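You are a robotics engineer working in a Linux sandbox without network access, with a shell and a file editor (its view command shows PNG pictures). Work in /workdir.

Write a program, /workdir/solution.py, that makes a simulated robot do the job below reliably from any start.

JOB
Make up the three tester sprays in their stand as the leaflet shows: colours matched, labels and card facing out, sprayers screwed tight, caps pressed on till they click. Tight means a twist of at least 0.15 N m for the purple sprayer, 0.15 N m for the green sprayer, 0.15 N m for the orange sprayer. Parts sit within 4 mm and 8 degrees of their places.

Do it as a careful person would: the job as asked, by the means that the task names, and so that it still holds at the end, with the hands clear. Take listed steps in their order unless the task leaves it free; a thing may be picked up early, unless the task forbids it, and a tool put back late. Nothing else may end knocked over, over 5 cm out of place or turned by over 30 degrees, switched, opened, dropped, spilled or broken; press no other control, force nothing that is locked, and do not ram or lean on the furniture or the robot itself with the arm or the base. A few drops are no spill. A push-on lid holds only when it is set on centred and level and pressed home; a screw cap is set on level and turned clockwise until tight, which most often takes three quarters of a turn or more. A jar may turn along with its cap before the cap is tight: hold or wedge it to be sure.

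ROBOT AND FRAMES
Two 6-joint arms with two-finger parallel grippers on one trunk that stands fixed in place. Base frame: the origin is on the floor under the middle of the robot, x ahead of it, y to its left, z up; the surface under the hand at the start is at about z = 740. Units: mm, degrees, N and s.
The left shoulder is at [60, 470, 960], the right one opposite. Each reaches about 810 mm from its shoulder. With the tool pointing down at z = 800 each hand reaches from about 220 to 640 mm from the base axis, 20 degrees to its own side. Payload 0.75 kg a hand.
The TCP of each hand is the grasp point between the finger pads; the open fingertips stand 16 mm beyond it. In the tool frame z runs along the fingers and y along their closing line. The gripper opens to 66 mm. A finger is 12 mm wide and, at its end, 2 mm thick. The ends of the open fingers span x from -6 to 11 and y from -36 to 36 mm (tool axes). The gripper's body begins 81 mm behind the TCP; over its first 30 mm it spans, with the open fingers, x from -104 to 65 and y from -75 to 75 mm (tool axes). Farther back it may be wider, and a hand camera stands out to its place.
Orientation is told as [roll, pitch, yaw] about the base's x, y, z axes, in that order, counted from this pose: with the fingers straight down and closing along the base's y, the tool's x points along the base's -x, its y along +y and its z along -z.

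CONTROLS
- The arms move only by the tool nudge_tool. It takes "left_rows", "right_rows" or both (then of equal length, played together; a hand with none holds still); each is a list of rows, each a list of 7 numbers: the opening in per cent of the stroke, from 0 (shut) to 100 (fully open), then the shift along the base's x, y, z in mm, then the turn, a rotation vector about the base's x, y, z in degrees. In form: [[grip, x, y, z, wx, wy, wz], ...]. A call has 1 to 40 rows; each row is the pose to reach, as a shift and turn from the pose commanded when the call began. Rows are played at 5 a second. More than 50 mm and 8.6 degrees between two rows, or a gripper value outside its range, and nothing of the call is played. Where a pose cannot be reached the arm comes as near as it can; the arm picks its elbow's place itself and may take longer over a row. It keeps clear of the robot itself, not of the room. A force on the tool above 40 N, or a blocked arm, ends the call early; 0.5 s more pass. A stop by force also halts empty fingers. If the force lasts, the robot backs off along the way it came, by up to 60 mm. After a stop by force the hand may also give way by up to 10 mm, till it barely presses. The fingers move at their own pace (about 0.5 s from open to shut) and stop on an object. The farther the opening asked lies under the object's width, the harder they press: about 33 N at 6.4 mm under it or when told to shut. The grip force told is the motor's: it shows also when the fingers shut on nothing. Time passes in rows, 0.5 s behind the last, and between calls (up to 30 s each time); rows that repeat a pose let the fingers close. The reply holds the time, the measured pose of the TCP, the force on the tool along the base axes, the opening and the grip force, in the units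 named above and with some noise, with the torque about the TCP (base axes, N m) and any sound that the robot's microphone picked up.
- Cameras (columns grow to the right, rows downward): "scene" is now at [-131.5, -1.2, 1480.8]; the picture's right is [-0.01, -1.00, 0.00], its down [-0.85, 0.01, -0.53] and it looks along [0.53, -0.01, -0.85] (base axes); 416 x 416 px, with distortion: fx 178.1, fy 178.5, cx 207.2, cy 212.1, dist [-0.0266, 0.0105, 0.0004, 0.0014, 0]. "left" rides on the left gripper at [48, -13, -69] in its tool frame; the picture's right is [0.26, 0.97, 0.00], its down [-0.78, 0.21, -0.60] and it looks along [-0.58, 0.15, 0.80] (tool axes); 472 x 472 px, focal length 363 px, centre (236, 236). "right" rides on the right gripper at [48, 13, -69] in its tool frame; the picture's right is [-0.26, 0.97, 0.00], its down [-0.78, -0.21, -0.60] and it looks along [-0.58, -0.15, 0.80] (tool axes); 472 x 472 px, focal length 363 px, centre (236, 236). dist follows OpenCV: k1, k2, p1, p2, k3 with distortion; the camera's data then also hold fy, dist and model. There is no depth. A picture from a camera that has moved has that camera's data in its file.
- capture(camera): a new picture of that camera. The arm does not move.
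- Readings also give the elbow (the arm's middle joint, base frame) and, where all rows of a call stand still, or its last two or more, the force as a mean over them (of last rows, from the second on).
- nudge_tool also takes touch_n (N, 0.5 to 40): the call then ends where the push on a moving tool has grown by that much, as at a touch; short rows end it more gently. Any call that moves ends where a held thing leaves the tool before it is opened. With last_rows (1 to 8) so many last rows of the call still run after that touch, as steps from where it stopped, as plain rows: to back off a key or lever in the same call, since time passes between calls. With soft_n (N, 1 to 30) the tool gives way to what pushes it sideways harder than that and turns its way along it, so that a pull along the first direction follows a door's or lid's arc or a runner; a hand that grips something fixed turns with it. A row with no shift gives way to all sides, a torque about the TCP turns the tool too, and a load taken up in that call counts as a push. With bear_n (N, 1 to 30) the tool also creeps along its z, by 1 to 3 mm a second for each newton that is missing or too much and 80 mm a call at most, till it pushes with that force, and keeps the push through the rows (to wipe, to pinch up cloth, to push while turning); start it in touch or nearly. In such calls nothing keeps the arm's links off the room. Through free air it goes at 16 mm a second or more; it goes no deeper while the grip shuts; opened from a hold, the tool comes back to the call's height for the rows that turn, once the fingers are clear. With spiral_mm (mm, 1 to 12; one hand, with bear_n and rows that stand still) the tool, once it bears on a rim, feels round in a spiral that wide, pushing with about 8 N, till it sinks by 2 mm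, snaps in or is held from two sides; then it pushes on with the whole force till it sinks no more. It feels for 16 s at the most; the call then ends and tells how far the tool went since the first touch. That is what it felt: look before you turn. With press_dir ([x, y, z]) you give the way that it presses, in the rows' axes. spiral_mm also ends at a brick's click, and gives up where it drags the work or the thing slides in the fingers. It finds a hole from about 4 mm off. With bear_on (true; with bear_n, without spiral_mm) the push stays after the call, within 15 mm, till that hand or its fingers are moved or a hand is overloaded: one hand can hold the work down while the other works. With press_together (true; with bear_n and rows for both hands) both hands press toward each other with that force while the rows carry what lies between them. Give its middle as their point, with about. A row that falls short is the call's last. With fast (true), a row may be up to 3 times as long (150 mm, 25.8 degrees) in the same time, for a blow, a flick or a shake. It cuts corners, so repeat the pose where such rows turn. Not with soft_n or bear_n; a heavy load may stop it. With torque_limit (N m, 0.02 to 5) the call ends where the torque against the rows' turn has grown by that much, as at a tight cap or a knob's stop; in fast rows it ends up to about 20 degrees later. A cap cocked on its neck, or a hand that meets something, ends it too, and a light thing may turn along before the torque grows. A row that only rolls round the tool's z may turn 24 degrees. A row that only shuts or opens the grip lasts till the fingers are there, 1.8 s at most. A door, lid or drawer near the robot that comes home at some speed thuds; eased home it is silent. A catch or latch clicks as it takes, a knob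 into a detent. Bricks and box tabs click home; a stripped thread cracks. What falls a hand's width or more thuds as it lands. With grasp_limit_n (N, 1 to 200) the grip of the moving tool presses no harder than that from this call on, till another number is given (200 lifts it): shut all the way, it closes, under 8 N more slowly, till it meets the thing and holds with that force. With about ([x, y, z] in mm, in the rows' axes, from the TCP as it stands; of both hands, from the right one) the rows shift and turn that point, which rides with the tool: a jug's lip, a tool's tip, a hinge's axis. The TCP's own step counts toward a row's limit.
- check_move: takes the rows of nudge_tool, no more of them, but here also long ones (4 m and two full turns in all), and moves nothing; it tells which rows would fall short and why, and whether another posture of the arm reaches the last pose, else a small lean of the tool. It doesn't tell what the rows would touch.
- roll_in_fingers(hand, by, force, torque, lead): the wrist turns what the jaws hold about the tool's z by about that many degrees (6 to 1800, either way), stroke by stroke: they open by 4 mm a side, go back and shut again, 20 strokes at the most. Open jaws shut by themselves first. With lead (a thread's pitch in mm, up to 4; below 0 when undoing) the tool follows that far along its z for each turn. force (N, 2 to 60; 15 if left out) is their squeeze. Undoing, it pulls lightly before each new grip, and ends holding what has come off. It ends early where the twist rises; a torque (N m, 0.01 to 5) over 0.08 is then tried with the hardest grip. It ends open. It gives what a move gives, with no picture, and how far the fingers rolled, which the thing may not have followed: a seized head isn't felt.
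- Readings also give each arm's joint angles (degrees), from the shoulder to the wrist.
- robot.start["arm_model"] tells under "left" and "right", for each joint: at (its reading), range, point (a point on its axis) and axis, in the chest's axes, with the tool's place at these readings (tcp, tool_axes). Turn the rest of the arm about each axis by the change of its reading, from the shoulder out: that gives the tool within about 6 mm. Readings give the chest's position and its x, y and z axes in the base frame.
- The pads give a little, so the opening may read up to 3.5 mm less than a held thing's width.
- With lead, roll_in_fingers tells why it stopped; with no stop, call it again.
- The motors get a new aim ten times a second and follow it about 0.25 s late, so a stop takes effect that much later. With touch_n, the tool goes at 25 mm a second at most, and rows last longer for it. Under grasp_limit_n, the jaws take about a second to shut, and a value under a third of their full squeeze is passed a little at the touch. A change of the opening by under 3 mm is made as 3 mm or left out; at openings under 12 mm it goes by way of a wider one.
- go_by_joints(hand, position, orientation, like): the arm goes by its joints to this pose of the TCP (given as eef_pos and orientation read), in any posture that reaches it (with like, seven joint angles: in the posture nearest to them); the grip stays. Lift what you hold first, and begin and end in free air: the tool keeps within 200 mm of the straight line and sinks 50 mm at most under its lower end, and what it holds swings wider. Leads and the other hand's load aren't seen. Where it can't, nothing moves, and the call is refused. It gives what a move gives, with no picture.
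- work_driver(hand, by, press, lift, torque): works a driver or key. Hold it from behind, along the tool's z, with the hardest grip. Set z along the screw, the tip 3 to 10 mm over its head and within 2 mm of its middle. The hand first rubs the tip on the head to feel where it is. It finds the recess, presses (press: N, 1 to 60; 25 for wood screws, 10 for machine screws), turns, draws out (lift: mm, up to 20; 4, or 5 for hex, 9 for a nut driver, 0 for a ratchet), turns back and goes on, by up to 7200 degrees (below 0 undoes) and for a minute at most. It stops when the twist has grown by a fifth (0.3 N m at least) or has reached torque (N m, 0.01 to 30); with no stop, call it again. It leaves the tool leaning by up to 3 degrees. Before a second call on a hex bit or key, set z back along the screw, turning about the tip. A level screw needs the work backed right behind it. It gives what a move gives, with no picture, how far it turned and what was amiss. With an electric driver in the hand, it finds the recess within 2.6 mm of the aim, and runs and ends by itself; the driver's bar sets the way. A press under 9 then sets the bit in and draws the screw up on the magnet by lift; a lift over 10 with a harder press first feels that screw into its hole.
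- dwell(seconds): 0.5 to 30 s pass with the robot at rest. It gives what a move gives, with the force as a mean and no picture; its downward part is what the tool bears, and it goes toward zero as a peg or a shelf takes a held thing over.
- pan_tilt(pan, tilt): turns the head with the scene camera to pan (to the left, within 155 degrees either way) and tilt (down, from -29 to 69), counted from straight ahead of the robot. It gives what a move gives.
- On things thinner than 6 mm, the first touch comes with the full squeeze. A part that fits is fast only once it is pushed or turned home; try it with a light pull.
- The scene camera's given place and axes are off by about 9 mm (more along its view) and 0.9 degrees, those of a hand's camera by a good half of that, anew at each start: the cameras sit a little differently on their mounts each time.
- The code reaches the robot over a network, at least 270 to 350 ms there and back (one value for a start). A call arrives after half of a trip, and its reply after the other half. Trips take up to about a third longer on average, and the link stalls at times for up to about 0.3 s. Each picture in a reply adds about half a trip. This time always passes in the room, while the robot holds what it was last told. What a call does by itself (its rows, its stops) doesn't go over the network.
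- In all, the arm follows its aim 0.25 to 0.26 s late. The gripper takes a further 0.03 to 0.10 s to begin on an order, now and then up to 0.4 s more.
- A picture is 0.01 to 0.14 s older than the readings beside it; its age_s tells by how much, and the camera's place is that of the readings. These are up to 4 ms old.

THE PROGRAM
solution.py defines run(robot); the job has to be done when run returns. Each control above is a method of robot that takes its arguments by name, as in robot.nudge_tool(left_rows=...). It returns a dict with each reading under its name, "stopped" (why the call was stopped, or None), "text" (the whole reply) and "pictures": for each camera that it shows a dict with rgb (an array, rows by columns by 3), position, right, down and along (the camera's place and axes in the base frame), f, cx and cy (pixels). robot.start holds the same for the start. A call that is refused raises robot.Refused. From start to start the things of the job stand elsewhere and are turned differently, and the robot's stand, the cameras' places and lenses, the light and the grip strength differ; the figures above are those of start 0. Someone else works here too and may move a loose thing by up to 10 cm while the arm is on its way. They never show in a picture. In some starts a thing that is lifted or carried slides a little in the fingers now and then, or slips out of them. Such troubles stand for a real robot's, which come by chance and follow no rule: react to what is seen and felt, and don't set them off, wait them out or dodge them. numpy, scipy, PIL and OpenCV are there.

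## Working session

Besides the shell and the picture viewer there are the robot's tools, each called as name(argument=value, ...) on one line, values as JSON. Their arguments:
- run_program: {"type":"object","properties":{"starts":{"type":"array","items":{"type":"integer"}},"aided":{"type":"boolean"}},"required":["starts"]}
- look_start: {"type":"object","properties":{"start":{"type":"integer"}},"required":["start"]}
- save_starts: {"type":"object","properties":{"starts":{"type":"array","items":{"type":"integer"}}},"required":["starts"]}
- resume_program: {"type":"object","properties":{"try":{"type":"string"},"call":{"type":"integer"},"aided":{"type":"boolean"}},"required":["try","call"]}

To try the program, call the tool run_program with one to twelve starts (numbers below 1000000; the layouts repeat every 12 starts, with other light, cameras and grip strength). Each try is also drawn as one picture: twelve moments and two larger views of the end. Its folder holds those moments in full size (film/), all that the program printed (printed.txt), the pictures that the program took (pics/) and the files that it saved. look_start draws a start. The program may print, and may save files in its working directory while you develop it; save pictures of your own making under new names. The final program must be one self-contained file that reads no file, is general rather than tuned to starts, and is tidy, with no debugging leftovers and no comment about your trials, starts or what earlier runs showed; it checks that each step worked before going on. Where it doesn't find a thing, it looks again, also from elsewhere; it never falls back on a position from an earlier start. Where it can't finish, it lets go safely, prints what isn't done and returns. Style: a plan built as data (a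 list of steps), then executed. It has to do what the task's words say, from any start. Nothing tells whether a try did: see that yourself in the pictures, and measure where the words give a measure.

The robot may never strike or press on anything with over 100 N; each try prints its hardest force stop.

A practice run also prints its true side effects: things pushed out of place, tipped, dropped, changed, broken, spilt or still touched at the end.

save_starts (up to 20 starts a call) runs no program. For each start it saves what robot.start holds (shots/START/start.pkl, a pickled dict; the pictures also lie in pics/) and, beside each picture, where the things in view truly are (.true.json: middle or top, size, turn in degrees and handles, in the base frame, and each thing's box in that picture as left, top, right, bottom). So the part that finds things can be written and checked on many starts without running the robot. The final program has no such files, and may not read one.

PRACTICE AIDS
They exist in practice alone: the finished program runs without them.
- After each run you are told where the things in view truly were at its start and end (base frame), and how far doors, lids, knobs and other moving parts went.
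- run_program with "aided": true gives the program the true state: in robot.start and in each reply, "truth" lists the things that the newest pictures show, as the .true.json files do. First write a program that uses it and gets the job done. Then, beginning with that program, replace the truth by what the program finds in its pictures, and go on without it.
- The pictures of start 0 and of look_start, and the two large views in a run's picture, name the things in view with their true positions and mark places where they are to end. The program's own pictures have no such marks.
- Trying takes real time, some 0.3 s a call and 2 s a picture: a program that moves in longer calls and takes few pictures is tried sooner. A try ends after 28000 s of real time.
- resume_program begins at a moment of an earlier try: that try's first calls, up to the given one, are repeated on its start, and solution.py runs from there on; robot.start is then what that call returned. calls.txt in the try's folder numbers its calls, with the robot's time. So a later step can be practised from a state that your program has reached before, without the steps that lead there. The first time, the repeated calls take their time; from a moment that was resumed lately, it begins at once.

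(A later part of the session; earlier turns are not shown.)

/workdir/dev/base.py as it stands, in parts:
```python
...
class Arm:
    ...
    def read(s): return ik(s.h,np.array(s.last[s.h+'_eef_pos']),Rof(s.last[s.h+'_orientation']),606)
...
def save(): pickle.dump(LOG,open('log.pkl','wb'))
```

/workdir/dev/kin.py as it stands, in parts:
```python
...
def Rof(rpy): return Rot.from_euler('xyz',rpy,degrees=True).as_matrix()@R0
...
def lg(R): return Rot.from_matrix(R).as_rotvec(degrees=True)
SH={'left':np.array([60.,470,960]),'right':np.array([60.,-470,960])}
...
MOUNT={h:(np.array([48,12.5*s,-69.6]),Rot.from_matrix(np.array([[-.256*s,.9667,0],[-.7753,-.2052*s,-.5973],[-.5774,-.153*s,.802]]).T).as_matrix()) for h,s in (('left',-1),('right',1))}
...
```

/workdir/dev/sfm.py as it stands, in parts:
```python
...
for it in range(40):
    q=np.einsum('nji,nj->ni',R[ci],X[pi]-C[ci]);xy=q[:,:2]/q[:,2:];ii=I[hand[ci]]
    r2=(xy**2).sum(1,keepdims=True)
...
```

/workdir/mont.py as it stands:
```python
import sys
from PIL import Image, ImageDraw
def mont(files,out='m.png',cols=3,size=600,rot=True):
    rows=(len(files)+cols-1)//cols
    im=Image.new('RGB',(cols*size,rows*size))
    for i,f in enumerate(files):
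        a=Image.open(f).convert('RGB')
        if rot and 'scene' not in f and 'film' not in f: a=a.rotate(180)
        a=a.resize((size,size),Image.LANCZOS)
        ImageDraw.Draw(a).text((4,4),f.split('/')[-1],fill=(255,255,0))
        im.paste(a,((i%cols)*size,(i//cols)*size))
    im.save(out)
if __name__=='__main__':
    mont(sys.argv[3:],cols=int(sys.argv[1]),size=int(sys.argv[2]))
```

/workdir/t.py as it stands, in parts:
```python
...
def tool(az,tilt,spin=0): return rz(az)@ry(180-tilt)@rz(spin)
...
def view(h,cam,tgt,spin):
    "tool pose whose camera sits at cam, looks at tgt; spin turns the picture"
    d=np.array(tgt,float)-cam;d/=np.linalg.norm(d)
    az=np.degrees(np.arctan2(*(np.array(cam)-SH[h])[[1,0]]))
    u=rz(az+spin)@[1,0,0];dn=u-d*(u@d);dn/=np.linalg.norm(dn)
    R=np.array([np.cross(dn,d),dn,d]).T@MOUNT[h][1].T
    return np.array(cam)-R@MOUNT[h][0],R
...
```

View /workdir/m.png

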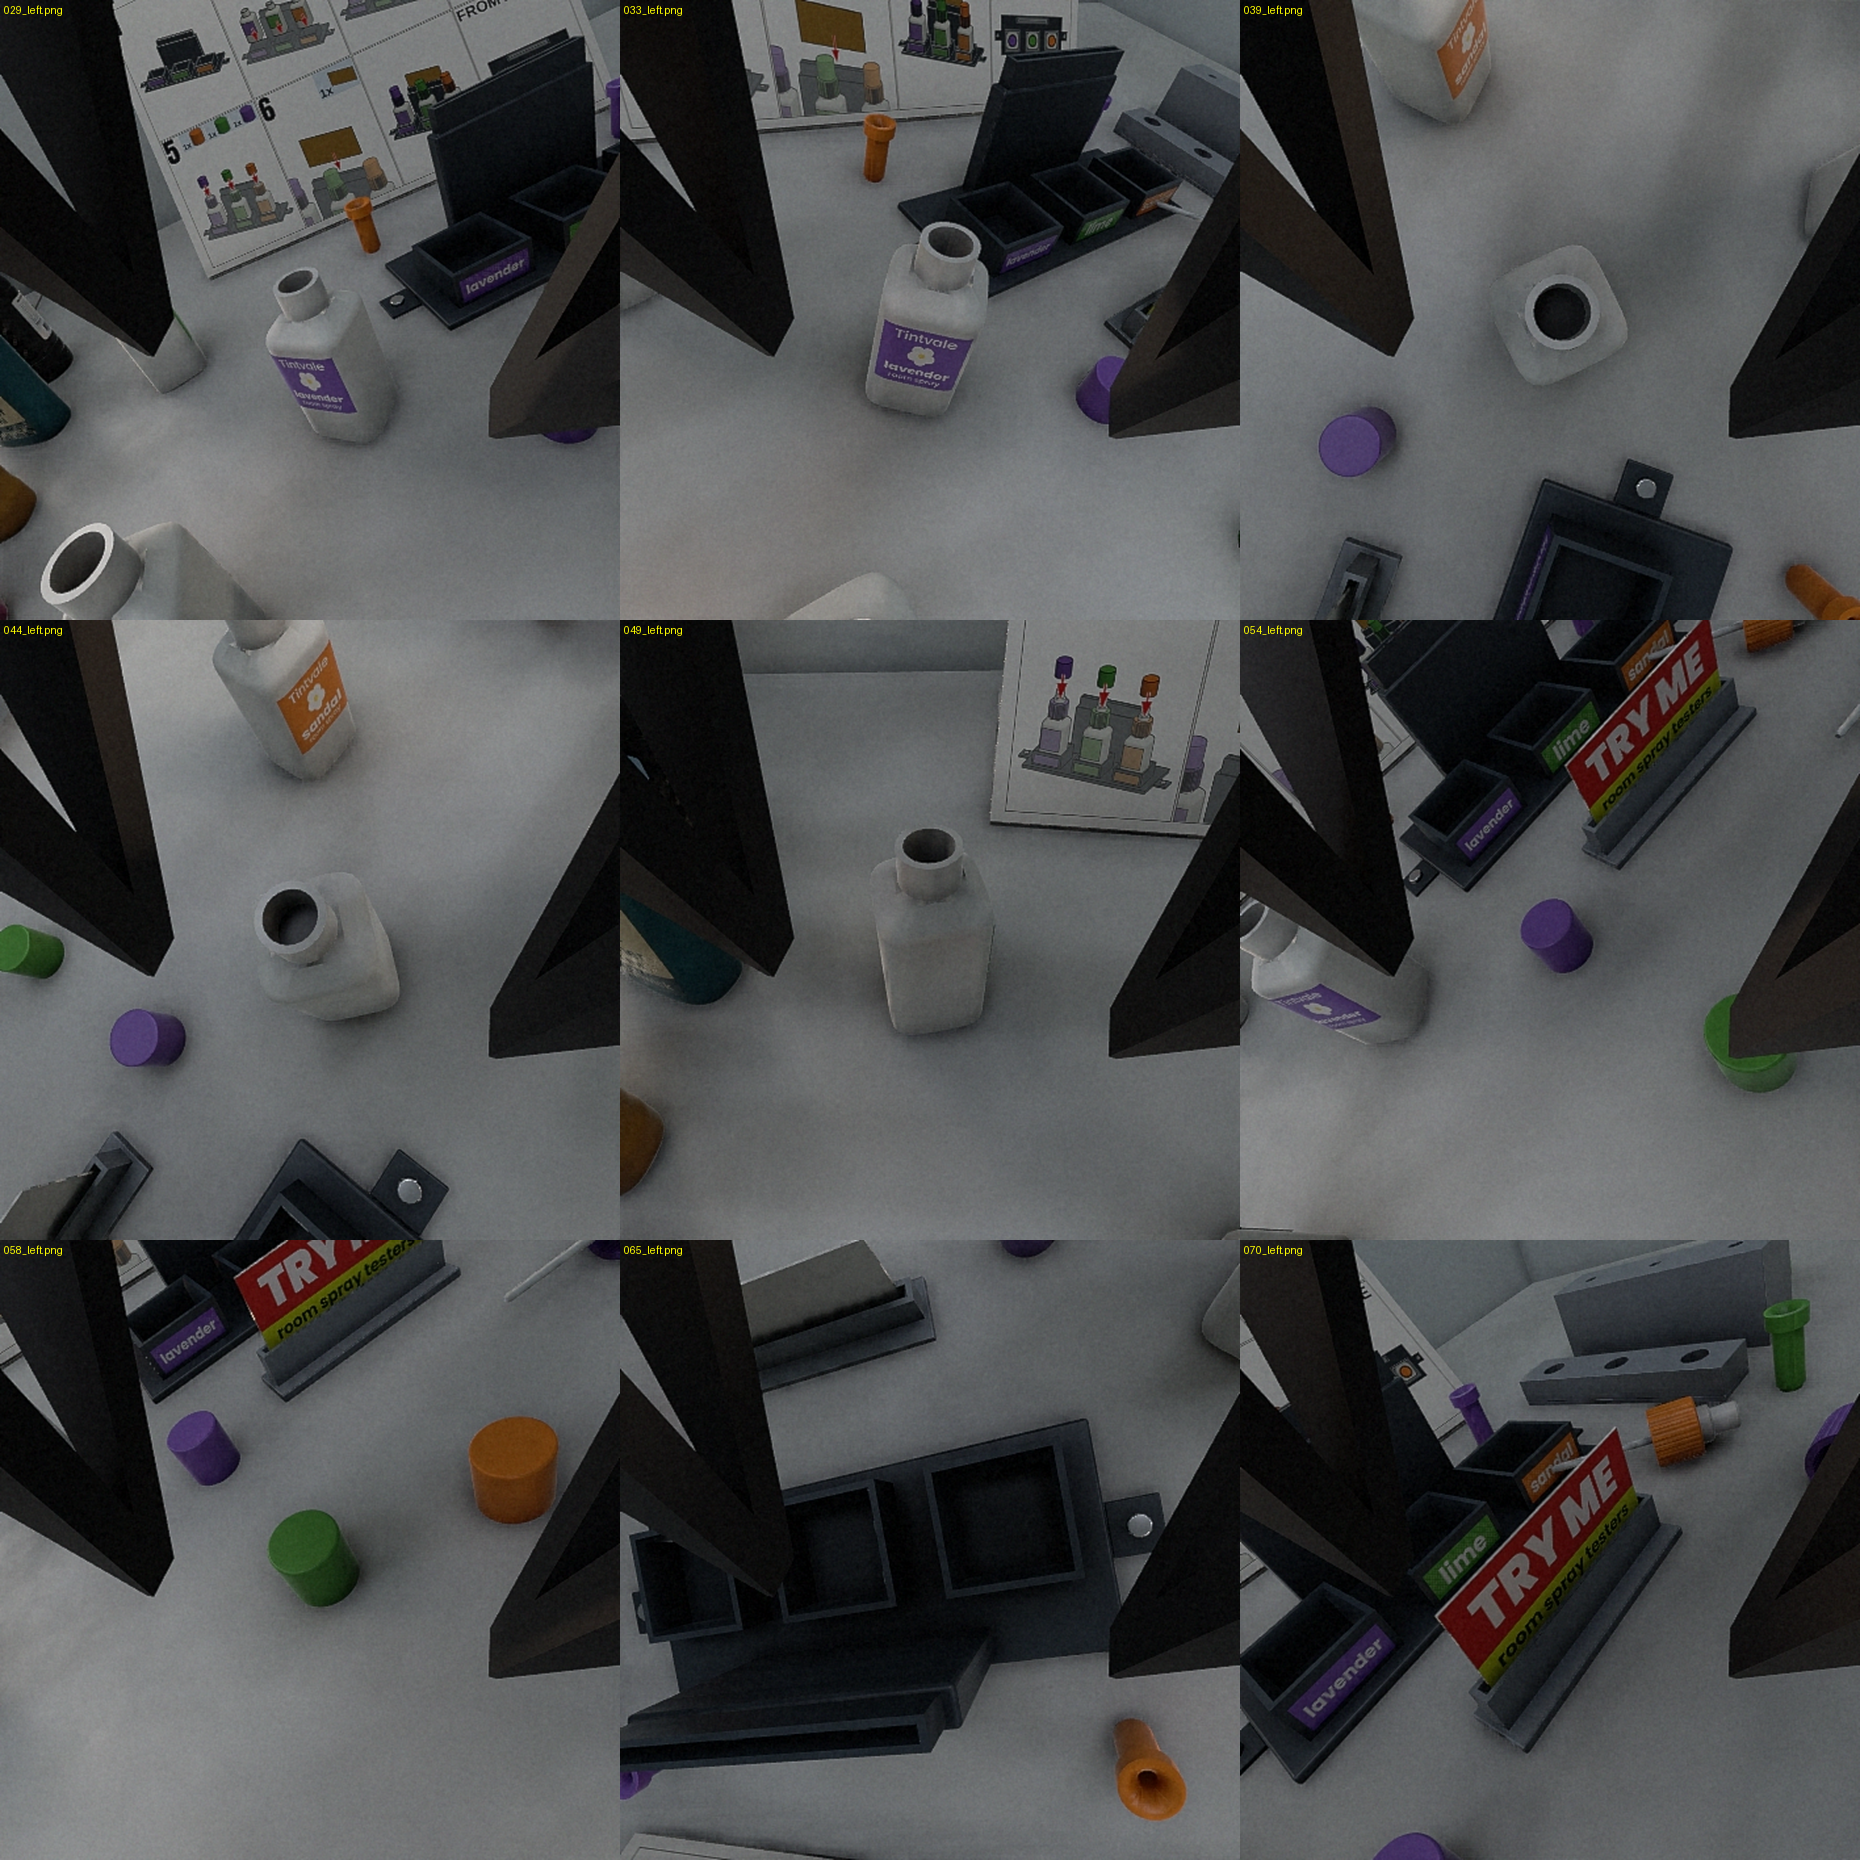

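```bash
cd /workdir; python3 mont.py 4 490 $(ls runs/006_start0/pics/*right.png | tail -14 | head -13 | grep -v 151)
```

```text
(no output)
```

View /workdir/m.png

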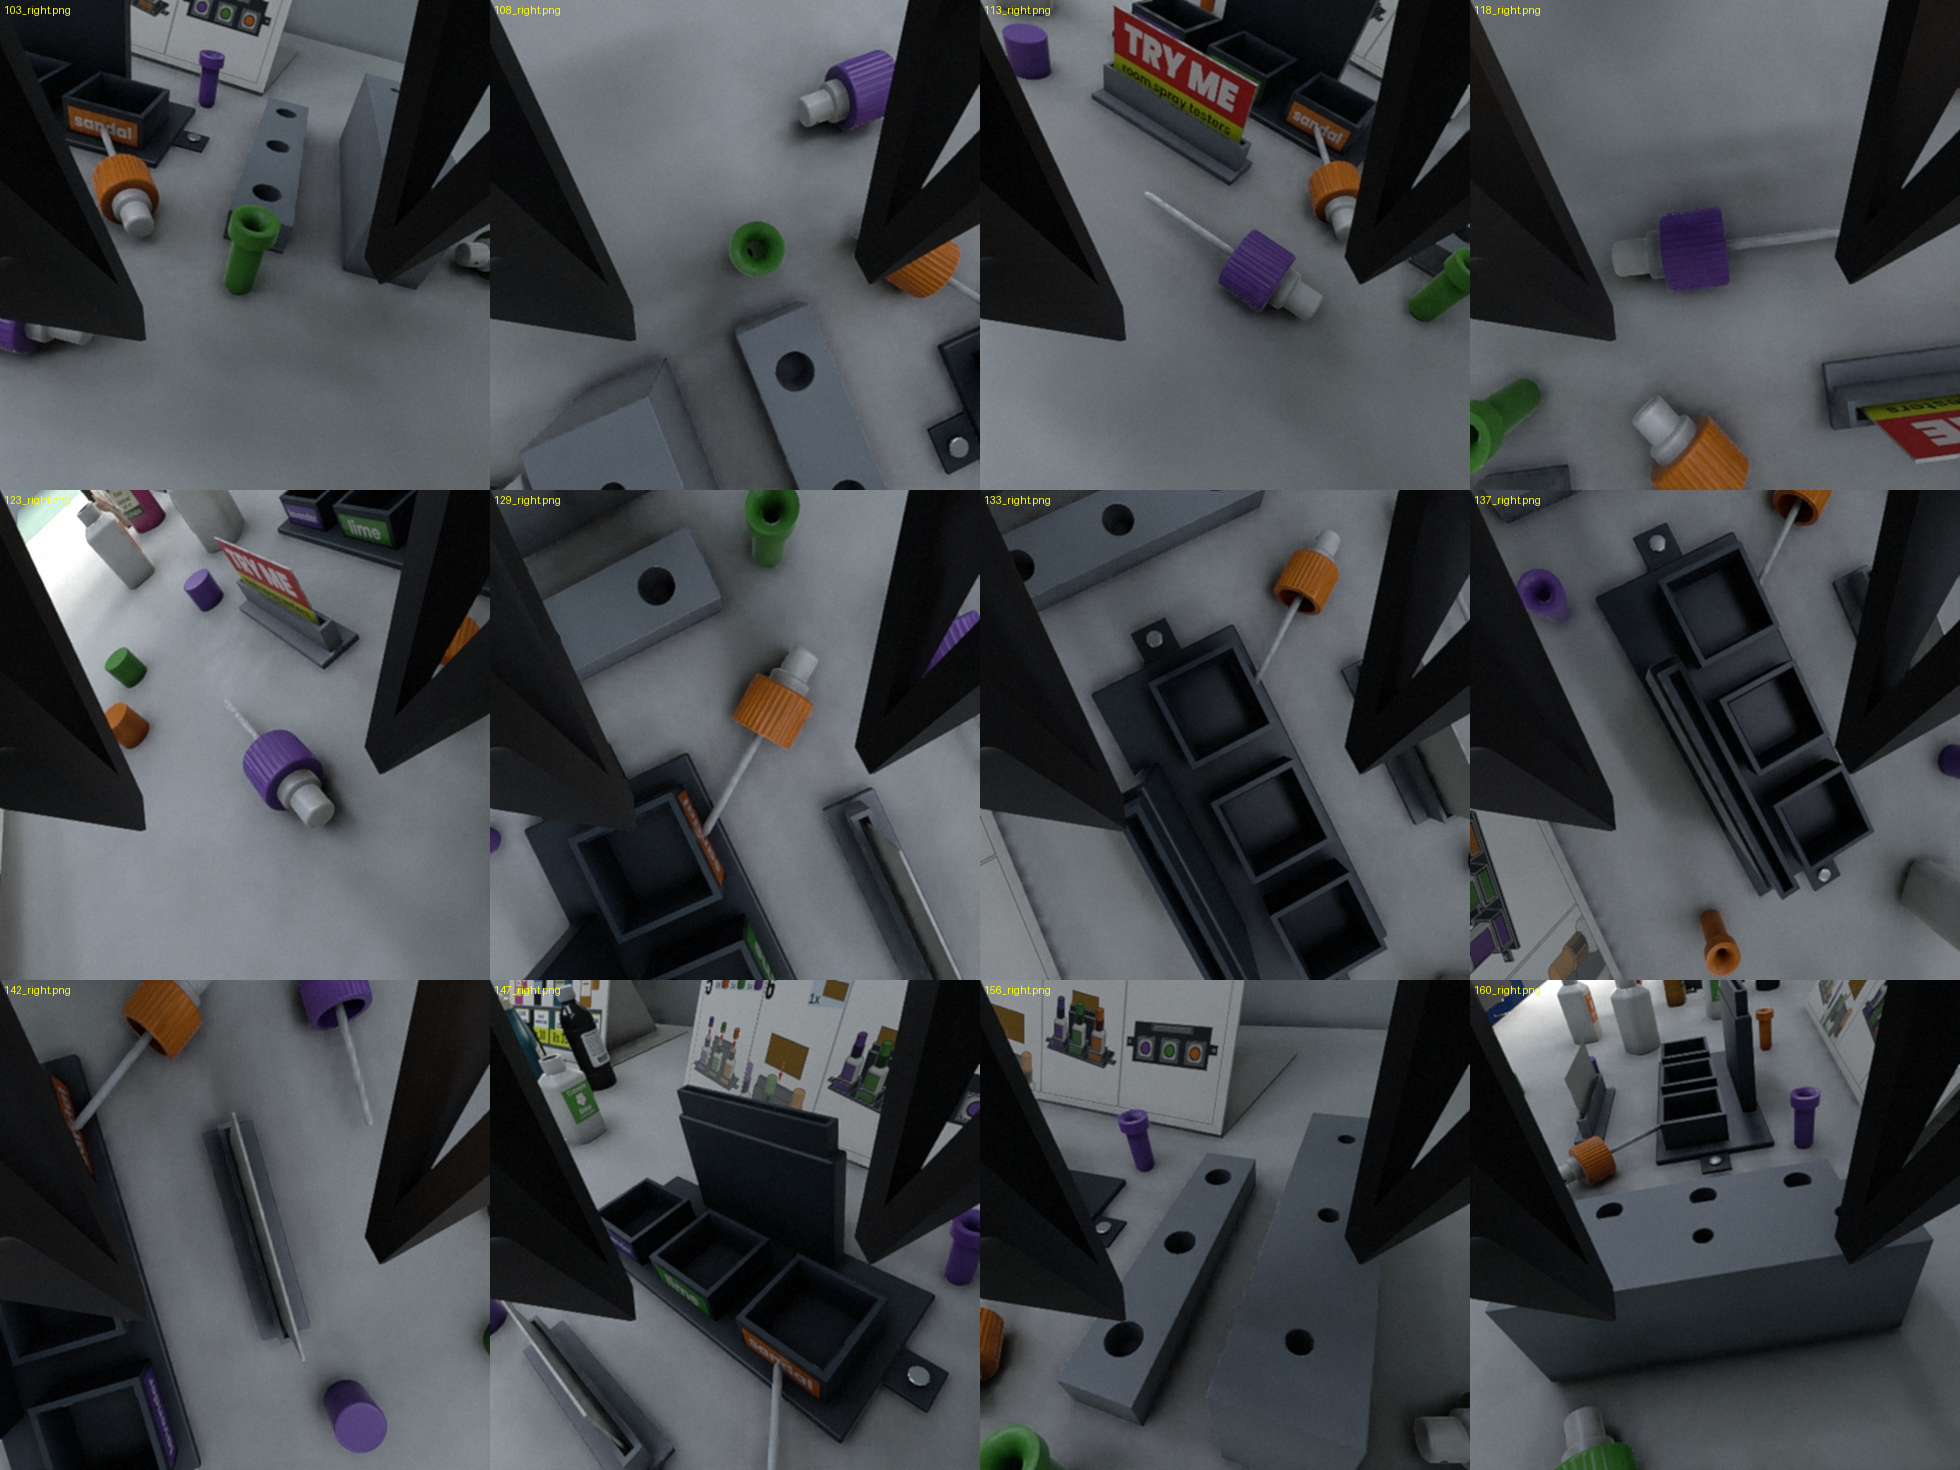

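```bash
cd /workdir; cat > dev/a4.py <<'E'
import sys,pickle; sys.path.insert(0,'dev')
from kin import *
np.set_printoptions(precision=3,suppress=True,linewidth=200)
for run in ['runs/006_start0','runs/004_start8']:
  LOG=pickle.load(open(run+'/log.pkl','rb'))
  for h in SH:
    X=[]
    for e in LOG:
        if e['kind']=='shot' and e['h']==h:
            p=e.get('pic') or e['o']['pictures'][h];o=e['read']
            R=Rof(o[h+'_orientation']);Rc=np.array([p['right'],p['down'],p['along']]).T
            X.append(np.r_[R.T@(p['position']-np.array(o[h+'_eef_pos'])),lg(R.T@Rc@MOUNT[h][1].T)])
    print(h,np.mean(X,0),np.std(X,0))
for s in range(12):
    o=pickle.load(open(f'shots/{s}/start.pkl','rb'))
    for h in SH:
        p=o['pictures'][h];R=Rof(o[h+'_orientation']);Rc=np.array([p['right'],p['down'],p['along']]).T
        print(h[0],np.r_[R.T@(p['position']-np.array(o[h+'_eef_pos'])),lg(R.T@Rc@MOUNT[h][1].T)].round(2),p['f'],end=' ')
    print(o['chest position'],o['head pan, tilt'])
E
python3 dev/a4.py
```

```text
left [ 48.043 -12.678 -69.391   0.024   0.015  -0.046] [0.561 0.258 0.454 0.043 0.064 0.053]
right [ 47.697  12.618 -69.472   0.014   0.036  -0.05 ] [0.32  0.318 0.293 0.053 0.056 0.045]
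left [ 47.594 -12.013 -69.502  -0.029   0.006  -0.031] [0.415 0.239 0.179 0.044 0.081 0.061]
right [ 47.914  12.393 -69.815  -0.029  -0.005  -0.042] [0.21  0.183 0.161 0.029 0.028 0.028]
l [ 48.32 -12.22 -69.3    0.11   0.04  -0.01] 363.1 r [ 47.82  12.49 -69.78   0.07  -0.02  -0.  ] 363.1 [0.2, 0.1, 959.9] [-0.9, 58.2]
l [ 47.08 -12.23 -69.46  -0.     0.09   0.01] 363.1 r [ 47.86  12.23 -69.89  -0.04   0.04   0.04] 363.1 [0.1, -0.1, 959.8] [-8.8, 51.3]
l [ 47.8  -13.21 -69.61   0.09   0.05  -0.04] 363.1 r [ 47.9   13.07 -69.51   0.08   0.01  -0.  ] 363.1 [0.1, -0.1, 960.0] [0.4, 56.1]
l [ 47.18 -12.71 -69.39   0.04   0.06   0.07] 363.1 r [ 47.85  12.61 -69.92  -0.08   0.01   0.11] 363.1 [0.1, 0.1, 960.1] [5.1, 51.0]
l [ 48.23 -11.93 -69.58   0.05   0.07   0.08] 363.1 r [ 47.45  12.29 -69.85   0.01   0.05  -0.  ] 363.1 [0.2, -0.0, 959.8] [-11.3, 55.1]
l [ 47.9  -13.31 -69.71   0.12   0.06   0.02] 363.1 r [ 47.45  13.28 -69.96   0.08   0.01  -0.05] 363.1 [-0.2, -0.1, 960.0] [-7.3, 48.6]
l [ 47.12 -12.39 -69.33   0.07   0.01   0.04] 363.1 r [ 48.03  12.25 -69.66   0.08  -0.06   0.06] 363.1 [-0.1, -0.1, 959.9] [-11.1, 61.1]
l [ 48.42 -12.38 -69.43   0.05   0.08   0.05] 363.1 r [ 47.5   12.25 -69.71   0.02   0.03  -0.01] 363.1 [-0.1, -0.1, 959.9] [0.0, 44.9]
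l [ 47.37 -12.22 -69.1   -0.     0.08  -0.02] 363.1 r [ 47.71  12.06 -69.9   -0.08   0.02  -0.05] 363.1 [-0.1, 0.1, 960.0] [-2.1, 45.4]
l [ 48.05 -12.1  -69.23   0.13   0.04   0.01] 363.1 r [ 47.28  12.51 -69.88   0.11   0.03   0.06] 363.1 [0.0, 0.1, 959.9] [-6.1, 43.5]
l [ 48.6  -12.34 -69.45   0.1    0.03  -0.06] 363.1 r [ 47.15  12.69 -69.95   0.06   0.08  -0.08] 363.1 [0.1, -0.1, 960.0] [-8.2, 55.9]
l [ 49.97 -13.18 -67.36   0.07   0.04   0.03] 363.1 r [ 48.15  12.43 -69.95   0.     0.07  -0.02] 363.1 [0.1, -0.0, 960.0] [-13.1, 43.1]
```

```bash
cd /workdir; mkdir -p src; cat > src/a_kin.py <<'E'
"""Makes up the three tester sprays in their stand.

Units are mm and degrees, in the base frame. Poses are 4 x 4 matrices.
"""
import itertools

import cv2
import numpy as np
from scipy import ndimage
from scipy.spatial import ConvexHull
from scipy.spatial.transform import Rotation

TABLE = 740.0
HANDS = ("left", "right")
COLOURS = ("purple", "green", "orange")
UP = np.array([0.0, 0.0, 1.0])


class Trouble(Exception):
    """A step did not work out."""


# ---------------------------------------------------------------- geometry

def turn_about(axis, angle):
    """Rotation matrices about base axis 0, 1 or 2, one for each angle."""
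    angle = np.radians(angle)
    i, j = (axis + 1) % 3, (axis + 2) % 3
    R = np.zeros(np.shape(angle) + (3, 3))
    R[..., axis, axis] = 1
    R[..., i, i] = R[..., j, j] = np.cos(angle)
    R[..., j, i] = np.sin(angle)
    R[..., i, j] = -R[..., j, i]
    return R


def rx(angle):
    return turn_about(0, angle)


def ry(angle):
    return turn_about(1, angle)


def rz(angle):
    return turn_about(2, angle)


def rot(vector):
    return Rotation.from_rotvec(vector, degrees=True).as_matrix()


def rotvec(R):
    return Rotation.from_matrix(R).as_rotvec(degrees=True)


def pose(p=(0, 0, 0), R=np.eye(3)):
    T = np.zeros(np.broadcast_shapes(np.shape(p)[:-1], np.shape(R)[:-2]) + (4, 4))
    T[..., :3, :3], T[..., :3, 3], T[..., 3, 3] = R, p, 1
    return T


def inv(T):
    return np.linalg.inv(T)


def carry(T, points):
    return np.asarray(points, float) @ np.swapaxes(T[..., :3, :3], -1, -2) + (
        T[..., None, :3, 3] if T.ndim > 2 else T[:3, 3])


def shifted(T, by):
    return pose(by) @ T


def nudged(T, twist):
    """T shifted, and turned about its own origin, along the outer axes."""
    return pose(T[:3, 3] + twist[:3], rot(twist[3:]) @ T[:3, :3])


def offset(T, origin):
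    """The twist that nudges origin into T."""
    return np.r_[T[:3, 3] - origin[:3, 3], rotvec(T[:3, :3] @ origin[:3, :3].T)]


def norm(v):
    return np.linalg.norm(v, axis=-1)


def unit(v):
    return np.asarray(v, float) / np.maximum(norm(v), 1e-9)[..., None]


def angle(a, b):
    return np.degrees(np.arccos(np.clip(np.sum(unit(a) * unit(b), -1), -1, 1)))


def heading(v):
    return np.degrees(np.arctan2(v[..., 1], v[..., 0]))


def wrap(a):
    return (a + 180) % 360 - 180


def along(axis):
    """The least rotation that takes z to this axis."""
    return rz(heading(axis)) @ ry(angle(axis, UP)) @ rz(-heading(axis))


# -------------------------------------------------------------- kinematics

SHOULDER = {"left": np.array([60.0, 470, 960]), "right": np.array([60.0, -470, 960])}
SIDE = {"left": -1, "right": 1}
UPPER_ARM, CRANK, FOREARM, HAND = 305.94, 11.31, 300.0, 199.8
JOINT_LOW = np.array([-150.0, -90, 24, -165, 10, -170])
JOINT_HIGH = np.array([150.0, 67, 165, 165, 121, 170])
MOUNT = {h: pose([48, 12.5 * s, -69.6], Rotation.from_matrix(np.transpose(
    [[-.256 * s, .9667, 0], [-.7753, -.2052 * s, -.5973], [-.5774, -.153 * s, .802]])).as_matrix())
    for h, s in SIDE.items()}


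def links(hand, q):
    """Elbow, wrist and tool pose at the joint angles q."""
    waist, shoulder, elbow, roll, pitch, spin = np.moveaxis(np.asarray(q, float), -1, 0)
    e = SHOULDER[hand] + (rz(waist) @ ry(shoulder + CRANK))[..., 2] * UPPER_ARM
    forearm = rz(waist) @ ry(shoulder + elbow)
    w = e + forearm[..., 2] * FOREARM
    R = forearm @ rz(roll) @ ry(pitch) @ rz(spin)
    return e, w, pose(w + R[..., 2] * HAND, R)


def forward(hand, q):
    return links(hand, q)[2]


def inverse(hand, T):
    """Joint angles for tool poses; out of reach, the elbow comes out straight."""
    w = T[..., :3, 3] - T[..., :3, 2] * HAND - SHOULDER[hand]
    d = norm(w)
    u, v = (np.degrees(np.arccos(np.clip((a * a + d * d - b * b) / (2 * a * d), -1, 1)))
            for a, b in ((UPPER_ARM, FOREARM), (FOREARM, UPPER_ARM)))
    waist, shoulder, elbow = heading(w), angle(w, UP) - u - CRANK, u + v + CRANK
    M = np.swapaxes(rz(waist) @ ry(shoulder + elbow), -1, -2) @ T[..., :3, :3]
    spin = np.degrees(np.arctan2(M[..., 2, 1], -M[..., 2, 0]))
    return np.stack([waist, shoulder, elbow, heading(M[..., 2]), angle(M[..., 2], UP), spin], -1)


def leeway(q):
    """Degrees left to the nearest joint limit."""
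    return np.minimum(q - JOINT_LOW, JOINT_HIGH - q).min(-1)


def jacobian(hand, q):
    """Tool twist (mm, degrees) for one degree of each joint."""
    T = forward(hand, q)
    return np.array([offset(M, T) for M in forward(hand, q + 0.01 * np.eye(6))]).T / 0.01


def aim_camera(hand, eye, target, spin):
    """The tool pose whose camera looks from eye at target."""
    ahead = unit(np.subtract(target, eye))
    out = rz(heading(np.subtract(eye, SHOULDER[hand])) + spin)[:, 0]
    down = unit(out - ahead * (out @ ahead))
    return pose(eye, np.transpose([np.cross(down, ahead), down, ahead])) @ inv(MOUNT[hand])

E
cat > src/c_calib.py <<'E'

# ------------------------------------------------------------- calibration

class Calibration:
    """For each arm, six joint offsets and the twist of the camera on its mount."""
    SPREAD = np.array([1.0, 1, 1, 2.5, 2.5, 2.5, 4, 4, 4, 0.6, 0.6, 0.6] * 2)

    def __init__(self):
        self.x = np.zeros(24)
        self.mean, self.info = np.zeros(24), np.diag(self.SPREAD ** -2)

    @staticmethod
    def slot(hand):
        return slice(12 * HANDS.index(hand), 12 * HANDS.index(hand) + 12)

    def joints(self, hand):
        return self.x[self.slot(hand)][:6]

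    def mount(self, hand):
        return nudged(MOUNT[hand], self.x[self.slot(hand)][6:])

    def place(self, view):
        """Gives a view its true poses; returns d(camera twist) / d(parameters)."""
        q = view.q + self.joints(view.hand)
        view.tool = forward(view.hand, q)
        view.T = view.tool @ self.mount(view.hand)
        J = np.zeros((6, 24))
        part = J[:, self.slot(view.hand)]
        moved = forward(view.hand, q + 0.01 * np.eye(6)) @ self.mount(view.hand)
        part[:, :6] = np.array([offset(M, view.T) for M in moved]).T / 0.01
        part[:3, 6:9] = part[3:, 9:] = view.tool[:3, :3]
        return J

    def from_features(self, views):
        """Bundle adjustment over the image features that several views share."""
        found = [features(v) for v in views]
        for gate, ratio, scale in ((0.25, 0.75, 30.0), (0.008, 0.85, 2.0)):
            for v in views:
                self.place(v)
            tracks = link_features(views, found, gate, ratio)
            if len(tracks) < 30:
                raise Trouble("too few features to calibrate the cameras")
            info = self.adjust(views, found, tracks, scale)
        self.mean, self.info = self.x.copy(), info

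    def adjust(self, views, found, tracks, scale):
        which = np.array([i for t in tracks for i, _ in t])
        track = np.array([n for n, t in enumerate(tracks) for _ in t])
        seen = np.array([found[i][0][k] for t in tracks for i, k in t])

        def by_track(values):
            total = np.zeros((len(tracks),) + values.shape[1:])
            np.add.at(total, track, values)
            return total

        T = np.array([v.T for v in views])[which]
        rays = unit(np.einsum("nij,nj->ni", T[:, :3, :3], np.c_[seen, np.ones(len(seen))]))
        across = np.eye(3) - rays[:, :, None] * rays[:, None, :]
        X = np.linalg.solve(by_track(across) + 1e-6 * np.eye(3), by_track(across @ T[:, :3, 3:]))[..., 0]
        for step in range(22):
            J_view = np.array([self.place(v) for v in views])[which]
            T = np.array([v.T for v in views])[which]
            arm = X[track] - T[:, :3, 3]
            c = np.einsum("nji,nj->ni", T[:, :3, :3], arm)
            depth = np.maximum(c[:, 2:], 50)
            miss = (c[:, :2] / depth - seen) * views[0].f
            weight = (c[:, 2] > 50) / (1 + (norm(miss) / max(0.6, scale * 0.7 ** step)) ** 2)
            J_point = np.concatenate([np.tile(np.eye(2), (len(c), 1, 1)), -(c[:, :2] / depth)[..., None]], 2)
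            J_point = J_point @ T[:, :3, :3].transpose(0, 2, 1) * views[0].f / depth[..., None]
            J_arm = np.concatenate([-J_point, np.radians(np.cross(J_point, arm[:, None]))], 2) @ J_view
            Wp, Wa = (J.transpose(0, 2, 1) * weight[:, None, None] for J in (J_point, J_arm))
            own = np.linalg.inv(by_track(Wp @ J_point) + 1e-4 * np.eye(3))
            mixed, pull = by_track(Wa @ J_point), by_track(Wp @ miss[..., None])
            H = (Wa @ J_arm).sum(0) - (mixed @ own @ mixed.transpose(0, 2, 1)).sum(0) + self.info
            g = ((Wa @ miss[..., None]).sum(0) - (mixed @ own @ pull).sum(0))[:, 0]
            change = -np.linalg.solve(H, g + self.info @ (self.x - self.mean))
            self.x += change
            X -= (own @ (pull + mixed.transpose(0, 2, 1) @ change[:, None]))[..., 0]
        self.cloud = X[by_track(norm(miss) < 1.0) >= 3]
        return H


def features(view):
    """Feature places on the plane at unit depth, with their descriptors."""
    grey = cv2.cvtColor(view.rgb, cv2.COLOR_RGB2GRAY)
    grey = np.clip(grey * (210 / np.percentile(grey, 92)), 0, 255).astype(np.uint8)
    mask = (ndimage.maximum_filter(grey, 11) > 70).astype(np.uint8)
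    sift = cv2.SIFT_create(nfeatures=900, contrastThreshold=0.02, enable_precise_upscale=True)
    keys, words = sift.detectAndCompute(grey, mask)
    if words is None:
        return np.zeros((0, 2)), np.zeros((0, 128))
    return (np.array([k.pt for k in keys]) - view.centre) / view.f, np.sqrt(words / words.sum(1, keepdims=True))


def link_features(views, found, gate, ratio):
    """Tracks of matching features whose rays pass within gate (radians) of each other."""
    rays = [unit(np.c_[p, np.ones(len(p))] @ v.T[:3, :3].T) for v, (p, _) in zip(views, found)]
    parent = {}

    def root(a):
        while parent.setdefault(a, a) != a:
            a = parent[a]
        return a

    for i, j in itertools.combinations(range(len(views)), 2):
        if min(len(rays[i]), len(rays[j])) < 10:
            continue
        base = unit(views[j].T[:3, 3] - views[i].T[:3, 3])
        apart = np.sqrt(np.maximum(2 - 2 * found[i][1] @ found[j][1].T, 0))
        best = apart.argmin(1)
        first, second = np.partition(apart, 1, axis=1)[:, :2].T
        a, b = rays[i], rays[j][best]
        good = (first < ratio * second) & (apart.argmin(0)[best] == np.arange(len(best)))
        good &= (abs(np.sum(unit(np.cross(base, a)) * b, 1)) < gate) & ((a - b) @ base > 0.03)
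        good &= norm(found[i][0] - found[j][0][best]) > 0.01
        k = np.flatnonzero(good)
        if gate > 0.05:
            if len(k) < 10:
                continue
            agree = cv2.findEssentialMat(found[i][0][k], found[j][0][best[k]], np.eye(3), cv2.RANSAC, 0.999, 0.003)[1]
            if agree is None or agree.sum() < max(9, 0.5 * len(k)):
                continue
            k = k[agree.ravel() > 0]
        for m in k:
            parent[root((i, m))] = root((j, best[m]))
    tracks = {}
    for a in list(parent):
        tracks.setdefault(root(a), []).append(a)
    return [t for t in tracks.values() if len({i for i, _ in t}) == len(t)]

E
cat > dev/ld.py <<'E'
import glob,json,pickle,os,sys,time
os.environ.setdefault('OMP_NUM_THREADS','1')
from PIL import Image
for _f in sorted(glob.glob('/workdir/src/*.py')): exec(compile(open(_f).read(),_f,'exec'))
np.set_printoptions(precision=2,suppress=True,linewidth=200)
if 'View' not in globals():
  class View:
    def __init__(s,hand,pic,gap=66):
        s.hand=hand;s.rgb=pic['rgb'];s.f=pic['f'];s.centre=np.array([pic['cx'],pic['cy']])-.5
        s.T=pose(pic['position'],Rotation.from_matrix(np.transpose([pic['right'],pic['down'],pic['along']])).as_matrix())
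        s.q=inverse(hand,s.T@inv(MOUNT[hand]))
def loadpic(f):
    p=json.load(open(f[:-4]+'.json'));p['rgb']=np.array(Image.open(f).convert('RGB'));return p
def loadviews(run,skip0=True):
    V=[]
    for f in sorted(glob.glob(run+'/pics/*.png'),key=lambda f:int(os.path.basename(f).split('_')[0])):
        h=f[:-4].split('_')[-1]
        if h=='scene' or (skip0 and '/000_' in f): continue
        v=View(h,loadpic(f),66);v.name=os.path.basename(f)[:-4];V.append(v)
    return V
def truth(s):
    T={}
    for c in ['scene','left','right']:
        for t in json.load(open(f'/workdir/shots/{s}/pics/000_{c}.true.json'))['things']: T[t['name']]=t
    return T
E
cat > dev/a5.py <<'E'
exec(open('dev/ld.py').read())
for s in [0,1,3,4,7,11]:
    V=loadviews(f'runs/005_start{s}');t=time.time();c=Calibration();c.from_features(V)
    print(s,len(V),len(c.cloud),round(time.time()-t,1),'\n ',c.x,'\n ',np.sqrt(np.diag(np.linalg.inv(c.info))))
V=loadviews('runs/006_start0')+loadviews('runs/004_start0')[:56:2];c=Calibration();c.from_features(V)
print(len(V),len(c.cloud),'\n ',c.x,'\n ',np.sqrt(np.diag(np.linalg.inv(c.info))))
pickle.dump((c.x,c.info,c.cloud),open('dev/cal0.pkl','wb'))
E
time python3 dev/a5.py
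```

```text
0 18 210 3.7 
  [-0.78  0.51 -0.1   2.56  0.19 -0.15  0.22  2.27  1.66 -0.01  0.31 -0.05 -0.35  0.38 -0.14  1.41  0.1  -0.35  4.98  5.02 -7.03 -0.23 -0.34 -0.09] 
  [0.03 0.11 0.14 0.03 0.11 0.58 0.33 0.61 0.67 0.05 0.07 0.58 0.03 0.09 0.07 0.02 0.07 0.58 0.29 0.61 0.46 0.04 0.05 0.58]
1 18 192 3.1 
  [ 0.2   0.19  0.31  0.57  1.39  1.95  2.72 -6.2  -4.46 -0.28  0.03  0.22  0.17  0.37 -0.25  0.53  0.62  3.1   2.45 -3.39  2.4   0.22  0.1   0.25] 
  [0.04 0.11 0.13 0.03 0.12 0.58 0.35 0.63 0.58 0.05 0.06 0.58 0.04 0.1  0.08 0.02 0.08 0.58 0.28 0.6  0.54 0.05 0.05 0.58]
3 18 171 2.9 
  [-1.44  0.08  0.31  3.25 -2.21 -1.49 -0.81  0.84 -1.57 -0.04  0.25 -0.1  -1.85  0.14 -0.3   4.06  0.98 -0.98 -3.11 -7.64  1.62  0.59 -0.14  0.07] 
  [0.04 0.13 0.16 0.03 0.13 0.58 0.41 0.66 0.68 0.06 0.08 0.58 0.04 0.1  0.07 0.02 0.07 0.58 0.23 0.53 0.37 0.05 0.05 0.58]
4 18 222 3.3 
  [-1.85 -0.12 -0.63  2.34 -1.65 -3.16 -1.14  2.42 -3.49  0.31  0.14 -0.22 -1.76 -0.41 -0.1   1.97  3.02  1.6   0.3  -3.81  3.12 -0.24 -0.06  0.17] 
  [0.04 0.1  0.11 0.02 0.1  0.58 0.27 0.55 0.59 0.04 0.05 0.58 0.04 0.11 0.11 0.02 0.09 0.58 0.28 0.55 0.5  0.05 0.05 0.58]
7 18 182 2.7 
  [-0.77  0.14  0.26  1.92 -1.55  0.38 -3.56  2.76  1.67 -0.25 -0.7  -0.01 -0.68  0.09  0.1   1.6  -0.11 -2.38 -0.22 -1.04  1.66 -0.73 -0.13 -0.12] 
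  [0.04 0.12 0.14 0.04 0.11 0.58 0.34 0.6  0.68 0.06 0.07 0.58 0.04 0.1  0.08 0.02 0.08 0.58 0.3  0.6  0.48 0.06 0.06 0.58]
11 18 262 3.6 
  [  1.37  -0.09  -0.03  -4.76  -0.77   1.25  -4.74  -3.37 -11.23   0.34  -0.21   0.16   0.85   0.37  -0.28  -2.92  -0.67   1.04  -0.07  -2.82   1.21   0.33  -0.56   0.11] 
  [0.03 0.12 0.16 0.03 0.11 0.58 0.41 0.6  0.68 0.05 0.08 0.58 0.03 0.08 0.07 0.02 0.07 0.58 0.24 0.55 0.39 0.05 0.05 0.58]
69 997 
  [-0.77  0.41 -0.14  2.57  0.32 -0.16  0.11  2.12  1.86 -0.04  0.3  -0.05 -0.31  0.33 -0.2   1.38  0.14 -0.31  4.88  5.12 -7.25 -0.23 -0.32 -0.09] 
  [0.01 0.03 0.04 0.01 0.03 0.58 0.14 0.5  0.17 0.02 0.02 0.58 0.01 0.03 0.03 0.01 0.02 0.58 0.19 0.54 0.14 0.01 0.02 0.58]
real	0m54.878s
user	0m55.424s
sys	0m3.099s
```

```bash
cd /workdir
cat > dev/ortho.py <<'E'
exec(open('dev/ld.py').read())
V=loadviews('runs/006_start0');c=Calibration();c.x=pickle.load(open('dev/cal0.pkl','rb'))[0]
for v in V:c.place(v)
N={v.name:v for v in V}
def ortho(v,o,a,b,na,nb,res=4,gain=None,grid=10):
    "image columns along a, rows along b from origin o"
    A,B=np.meshgrid((np.arange(int(na*res))+.5)/res,(np.arange(int(nb*res))+.5)/res)
    P=np.array(o)+A[...,None]*np.array(a)+B[...,None]*np.array(b)
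    q=carry(inv(v.T),P.reshape(-1,3));uv=(q[:,:2]/q[:,2:]*v.f+v.centre).reshape(*A.shape,2).astype(np.float32)
    im=cv2.remap(v.rgb,uv[...,0],uv[...,1],cv2.INTER_CUBIC);im=(255*np.clip(im/170.,0,1)**(gain or .6)).astype(np.uint8).copy()
    ia,ib=np.argmax(np.abs(a)),np.argmax(np.abs(b))
    for k in range(0,na,grid):
        for j in range(0,nb,grid): cv2.circle(im,(int(k*res),int(j*res)),1,(255,255,0),-1)
        if k%(2*grid)==0: cv2.putText(im,str(int(o[ia]+k*a[ia])),(int(k*res),10),0,.38,(255,0,0))
    for j in range(grid,nb,grid): cv2.putText(im,str(int(o[ib]+j*b[ib])),(0,int(j*res)),0,.38,(255,0,0))
    return im
def sheet(rows,out='m.png'):
    W=max(sum(i.shape[1] for i in r) for r in rows);H=sum(max(i.shape[0] for i in r) for r in rows);M=np.zeros((H,W,3),np.uint8);y=0
    for r in rows:
        x=0
        for i in r: M[y:y+i.shape[0],x:x+i.shape[1]]=i;x+=i.shape[1]
        y+=max(i.shape[0] for i in r)
    Image.fromarray(M).save(out)
def tri(*obs):
    A=np.zeros((3,3));b=np.zeros(3)
    for n,u,w in obs:
        v=N[n];d=unit(v.T[:3,:3]@np.r_[(np.array([u,w])-v.centre)/v.f,1]);M=np.eye(3)-np.outer(d,d);A+=M;b+=M@v.T[:3,3]
    return np.linalg.solve(A,b)
E
cat > t.py <<'E'
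exec(open('dev/ortho.py').read())
def m(n,x,y,k,cols,size): # montage coords -> pixel
    return (n,472-(x-(k%cols)*size)*472/size-.5,472-(y-(k//cols)*size)*472/size-.5)
r=lambda n,k,x,y:m(n+'_right',x,y,k,4,490)
l=lambda n,k,x,y:m(n+'_left',x,y,k,3,620)
print('pocket R back-right top',tri(r('133',6,1149,683),r('147',9,886,1301),r('137',7,1657,581)))
print('pocket R front-right top',tri(r('133',6,1231,647),r('147',9,825,1374),r('137',7,1729,545)))
print('pocket R front-left top',tri(r('133',6,1271,726),r('147',9,737,1316),r('137',7,1774,622)))
print('plate back right',tri(r('133',6,1092,693),r('147',9,934,1293),r('137',7,1597,596)))
print('plate front right',tri(r('133',6,1232,625),r('147',9,838,1438),r('137',7,1734,532)))
print('rivet R',tri(r('133',6,1155,638),r('147',9,918,1376),r('137',7,1657,543)))
print('rivet L',tri(l('039',2,1646,488),l('065',7,1139,1525),l('029',0,397,300)))
print('slot top back right',tri(r('147',9,839,1116),r('137',7,1647,669)))
print('wall top front right',tri(r('147',9,838,1160),r('137',7,1683,656),r('133',6,1157,765)))
print('low rack hole 1',tri(r('156',10,1123,1338),r('108',1,795,371),r('129',5,656,585)))
print('low rack hole 3',tri(r('156',10,1217,1177),r('160',11,1797,1180),r('103',0,286,113)))
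print('high rack hole 2',tri(r('156',10,1328,1215),r('160',11,1703,1236)))
print('card top right',tri(r('113',2,1259,84),r('142',8,234,1112),l('070',8,1617,1429)))
print('card top left',tri(r('113',2,1114,6),r('142',8,304,1360),l('070',8,1436,1616)))
print('cap top',tri(l('039',2,1350,444),l('054',5,1549,920),l('044',3,134,1038)))
print('mouth',tri(l('039',2,1562,312),l('033',1,951,243),l('044',3,290,916)))
E
python3 t.py
```

```text
pocket R back-right top [ 575.99 -159.6   765.89]
pocket R front-right top [ 527.09 -158.29  765.94]
pocket R front-left top [ 524.77 -108.23  768.94]
plate back right [ 609.24 -171.64  745.91]
plate front right [ 514.41 -171.36  744.41]
rivet R [ 561.25 -184.95  743.39]
rivet L [560.2   69.54 743.88]
slot top back right [ 607.82 -114.4   840.17]
wall top front right [ 589.86 -119.22  825.61]
low rack hole 1 [ 489.39 -247.76  761.34]
low rack hole 3 [ 609.24 -247.08  760.16]
high rack hole 2 [ 549.89 -322.43  797.97]
card top right [ 447.55 -108.05  798.68]
card top left [447.51  -7.89 798.38]
cap top [426.43  47.62 762.54]
mouth [489.67 130.4  830.49]
```

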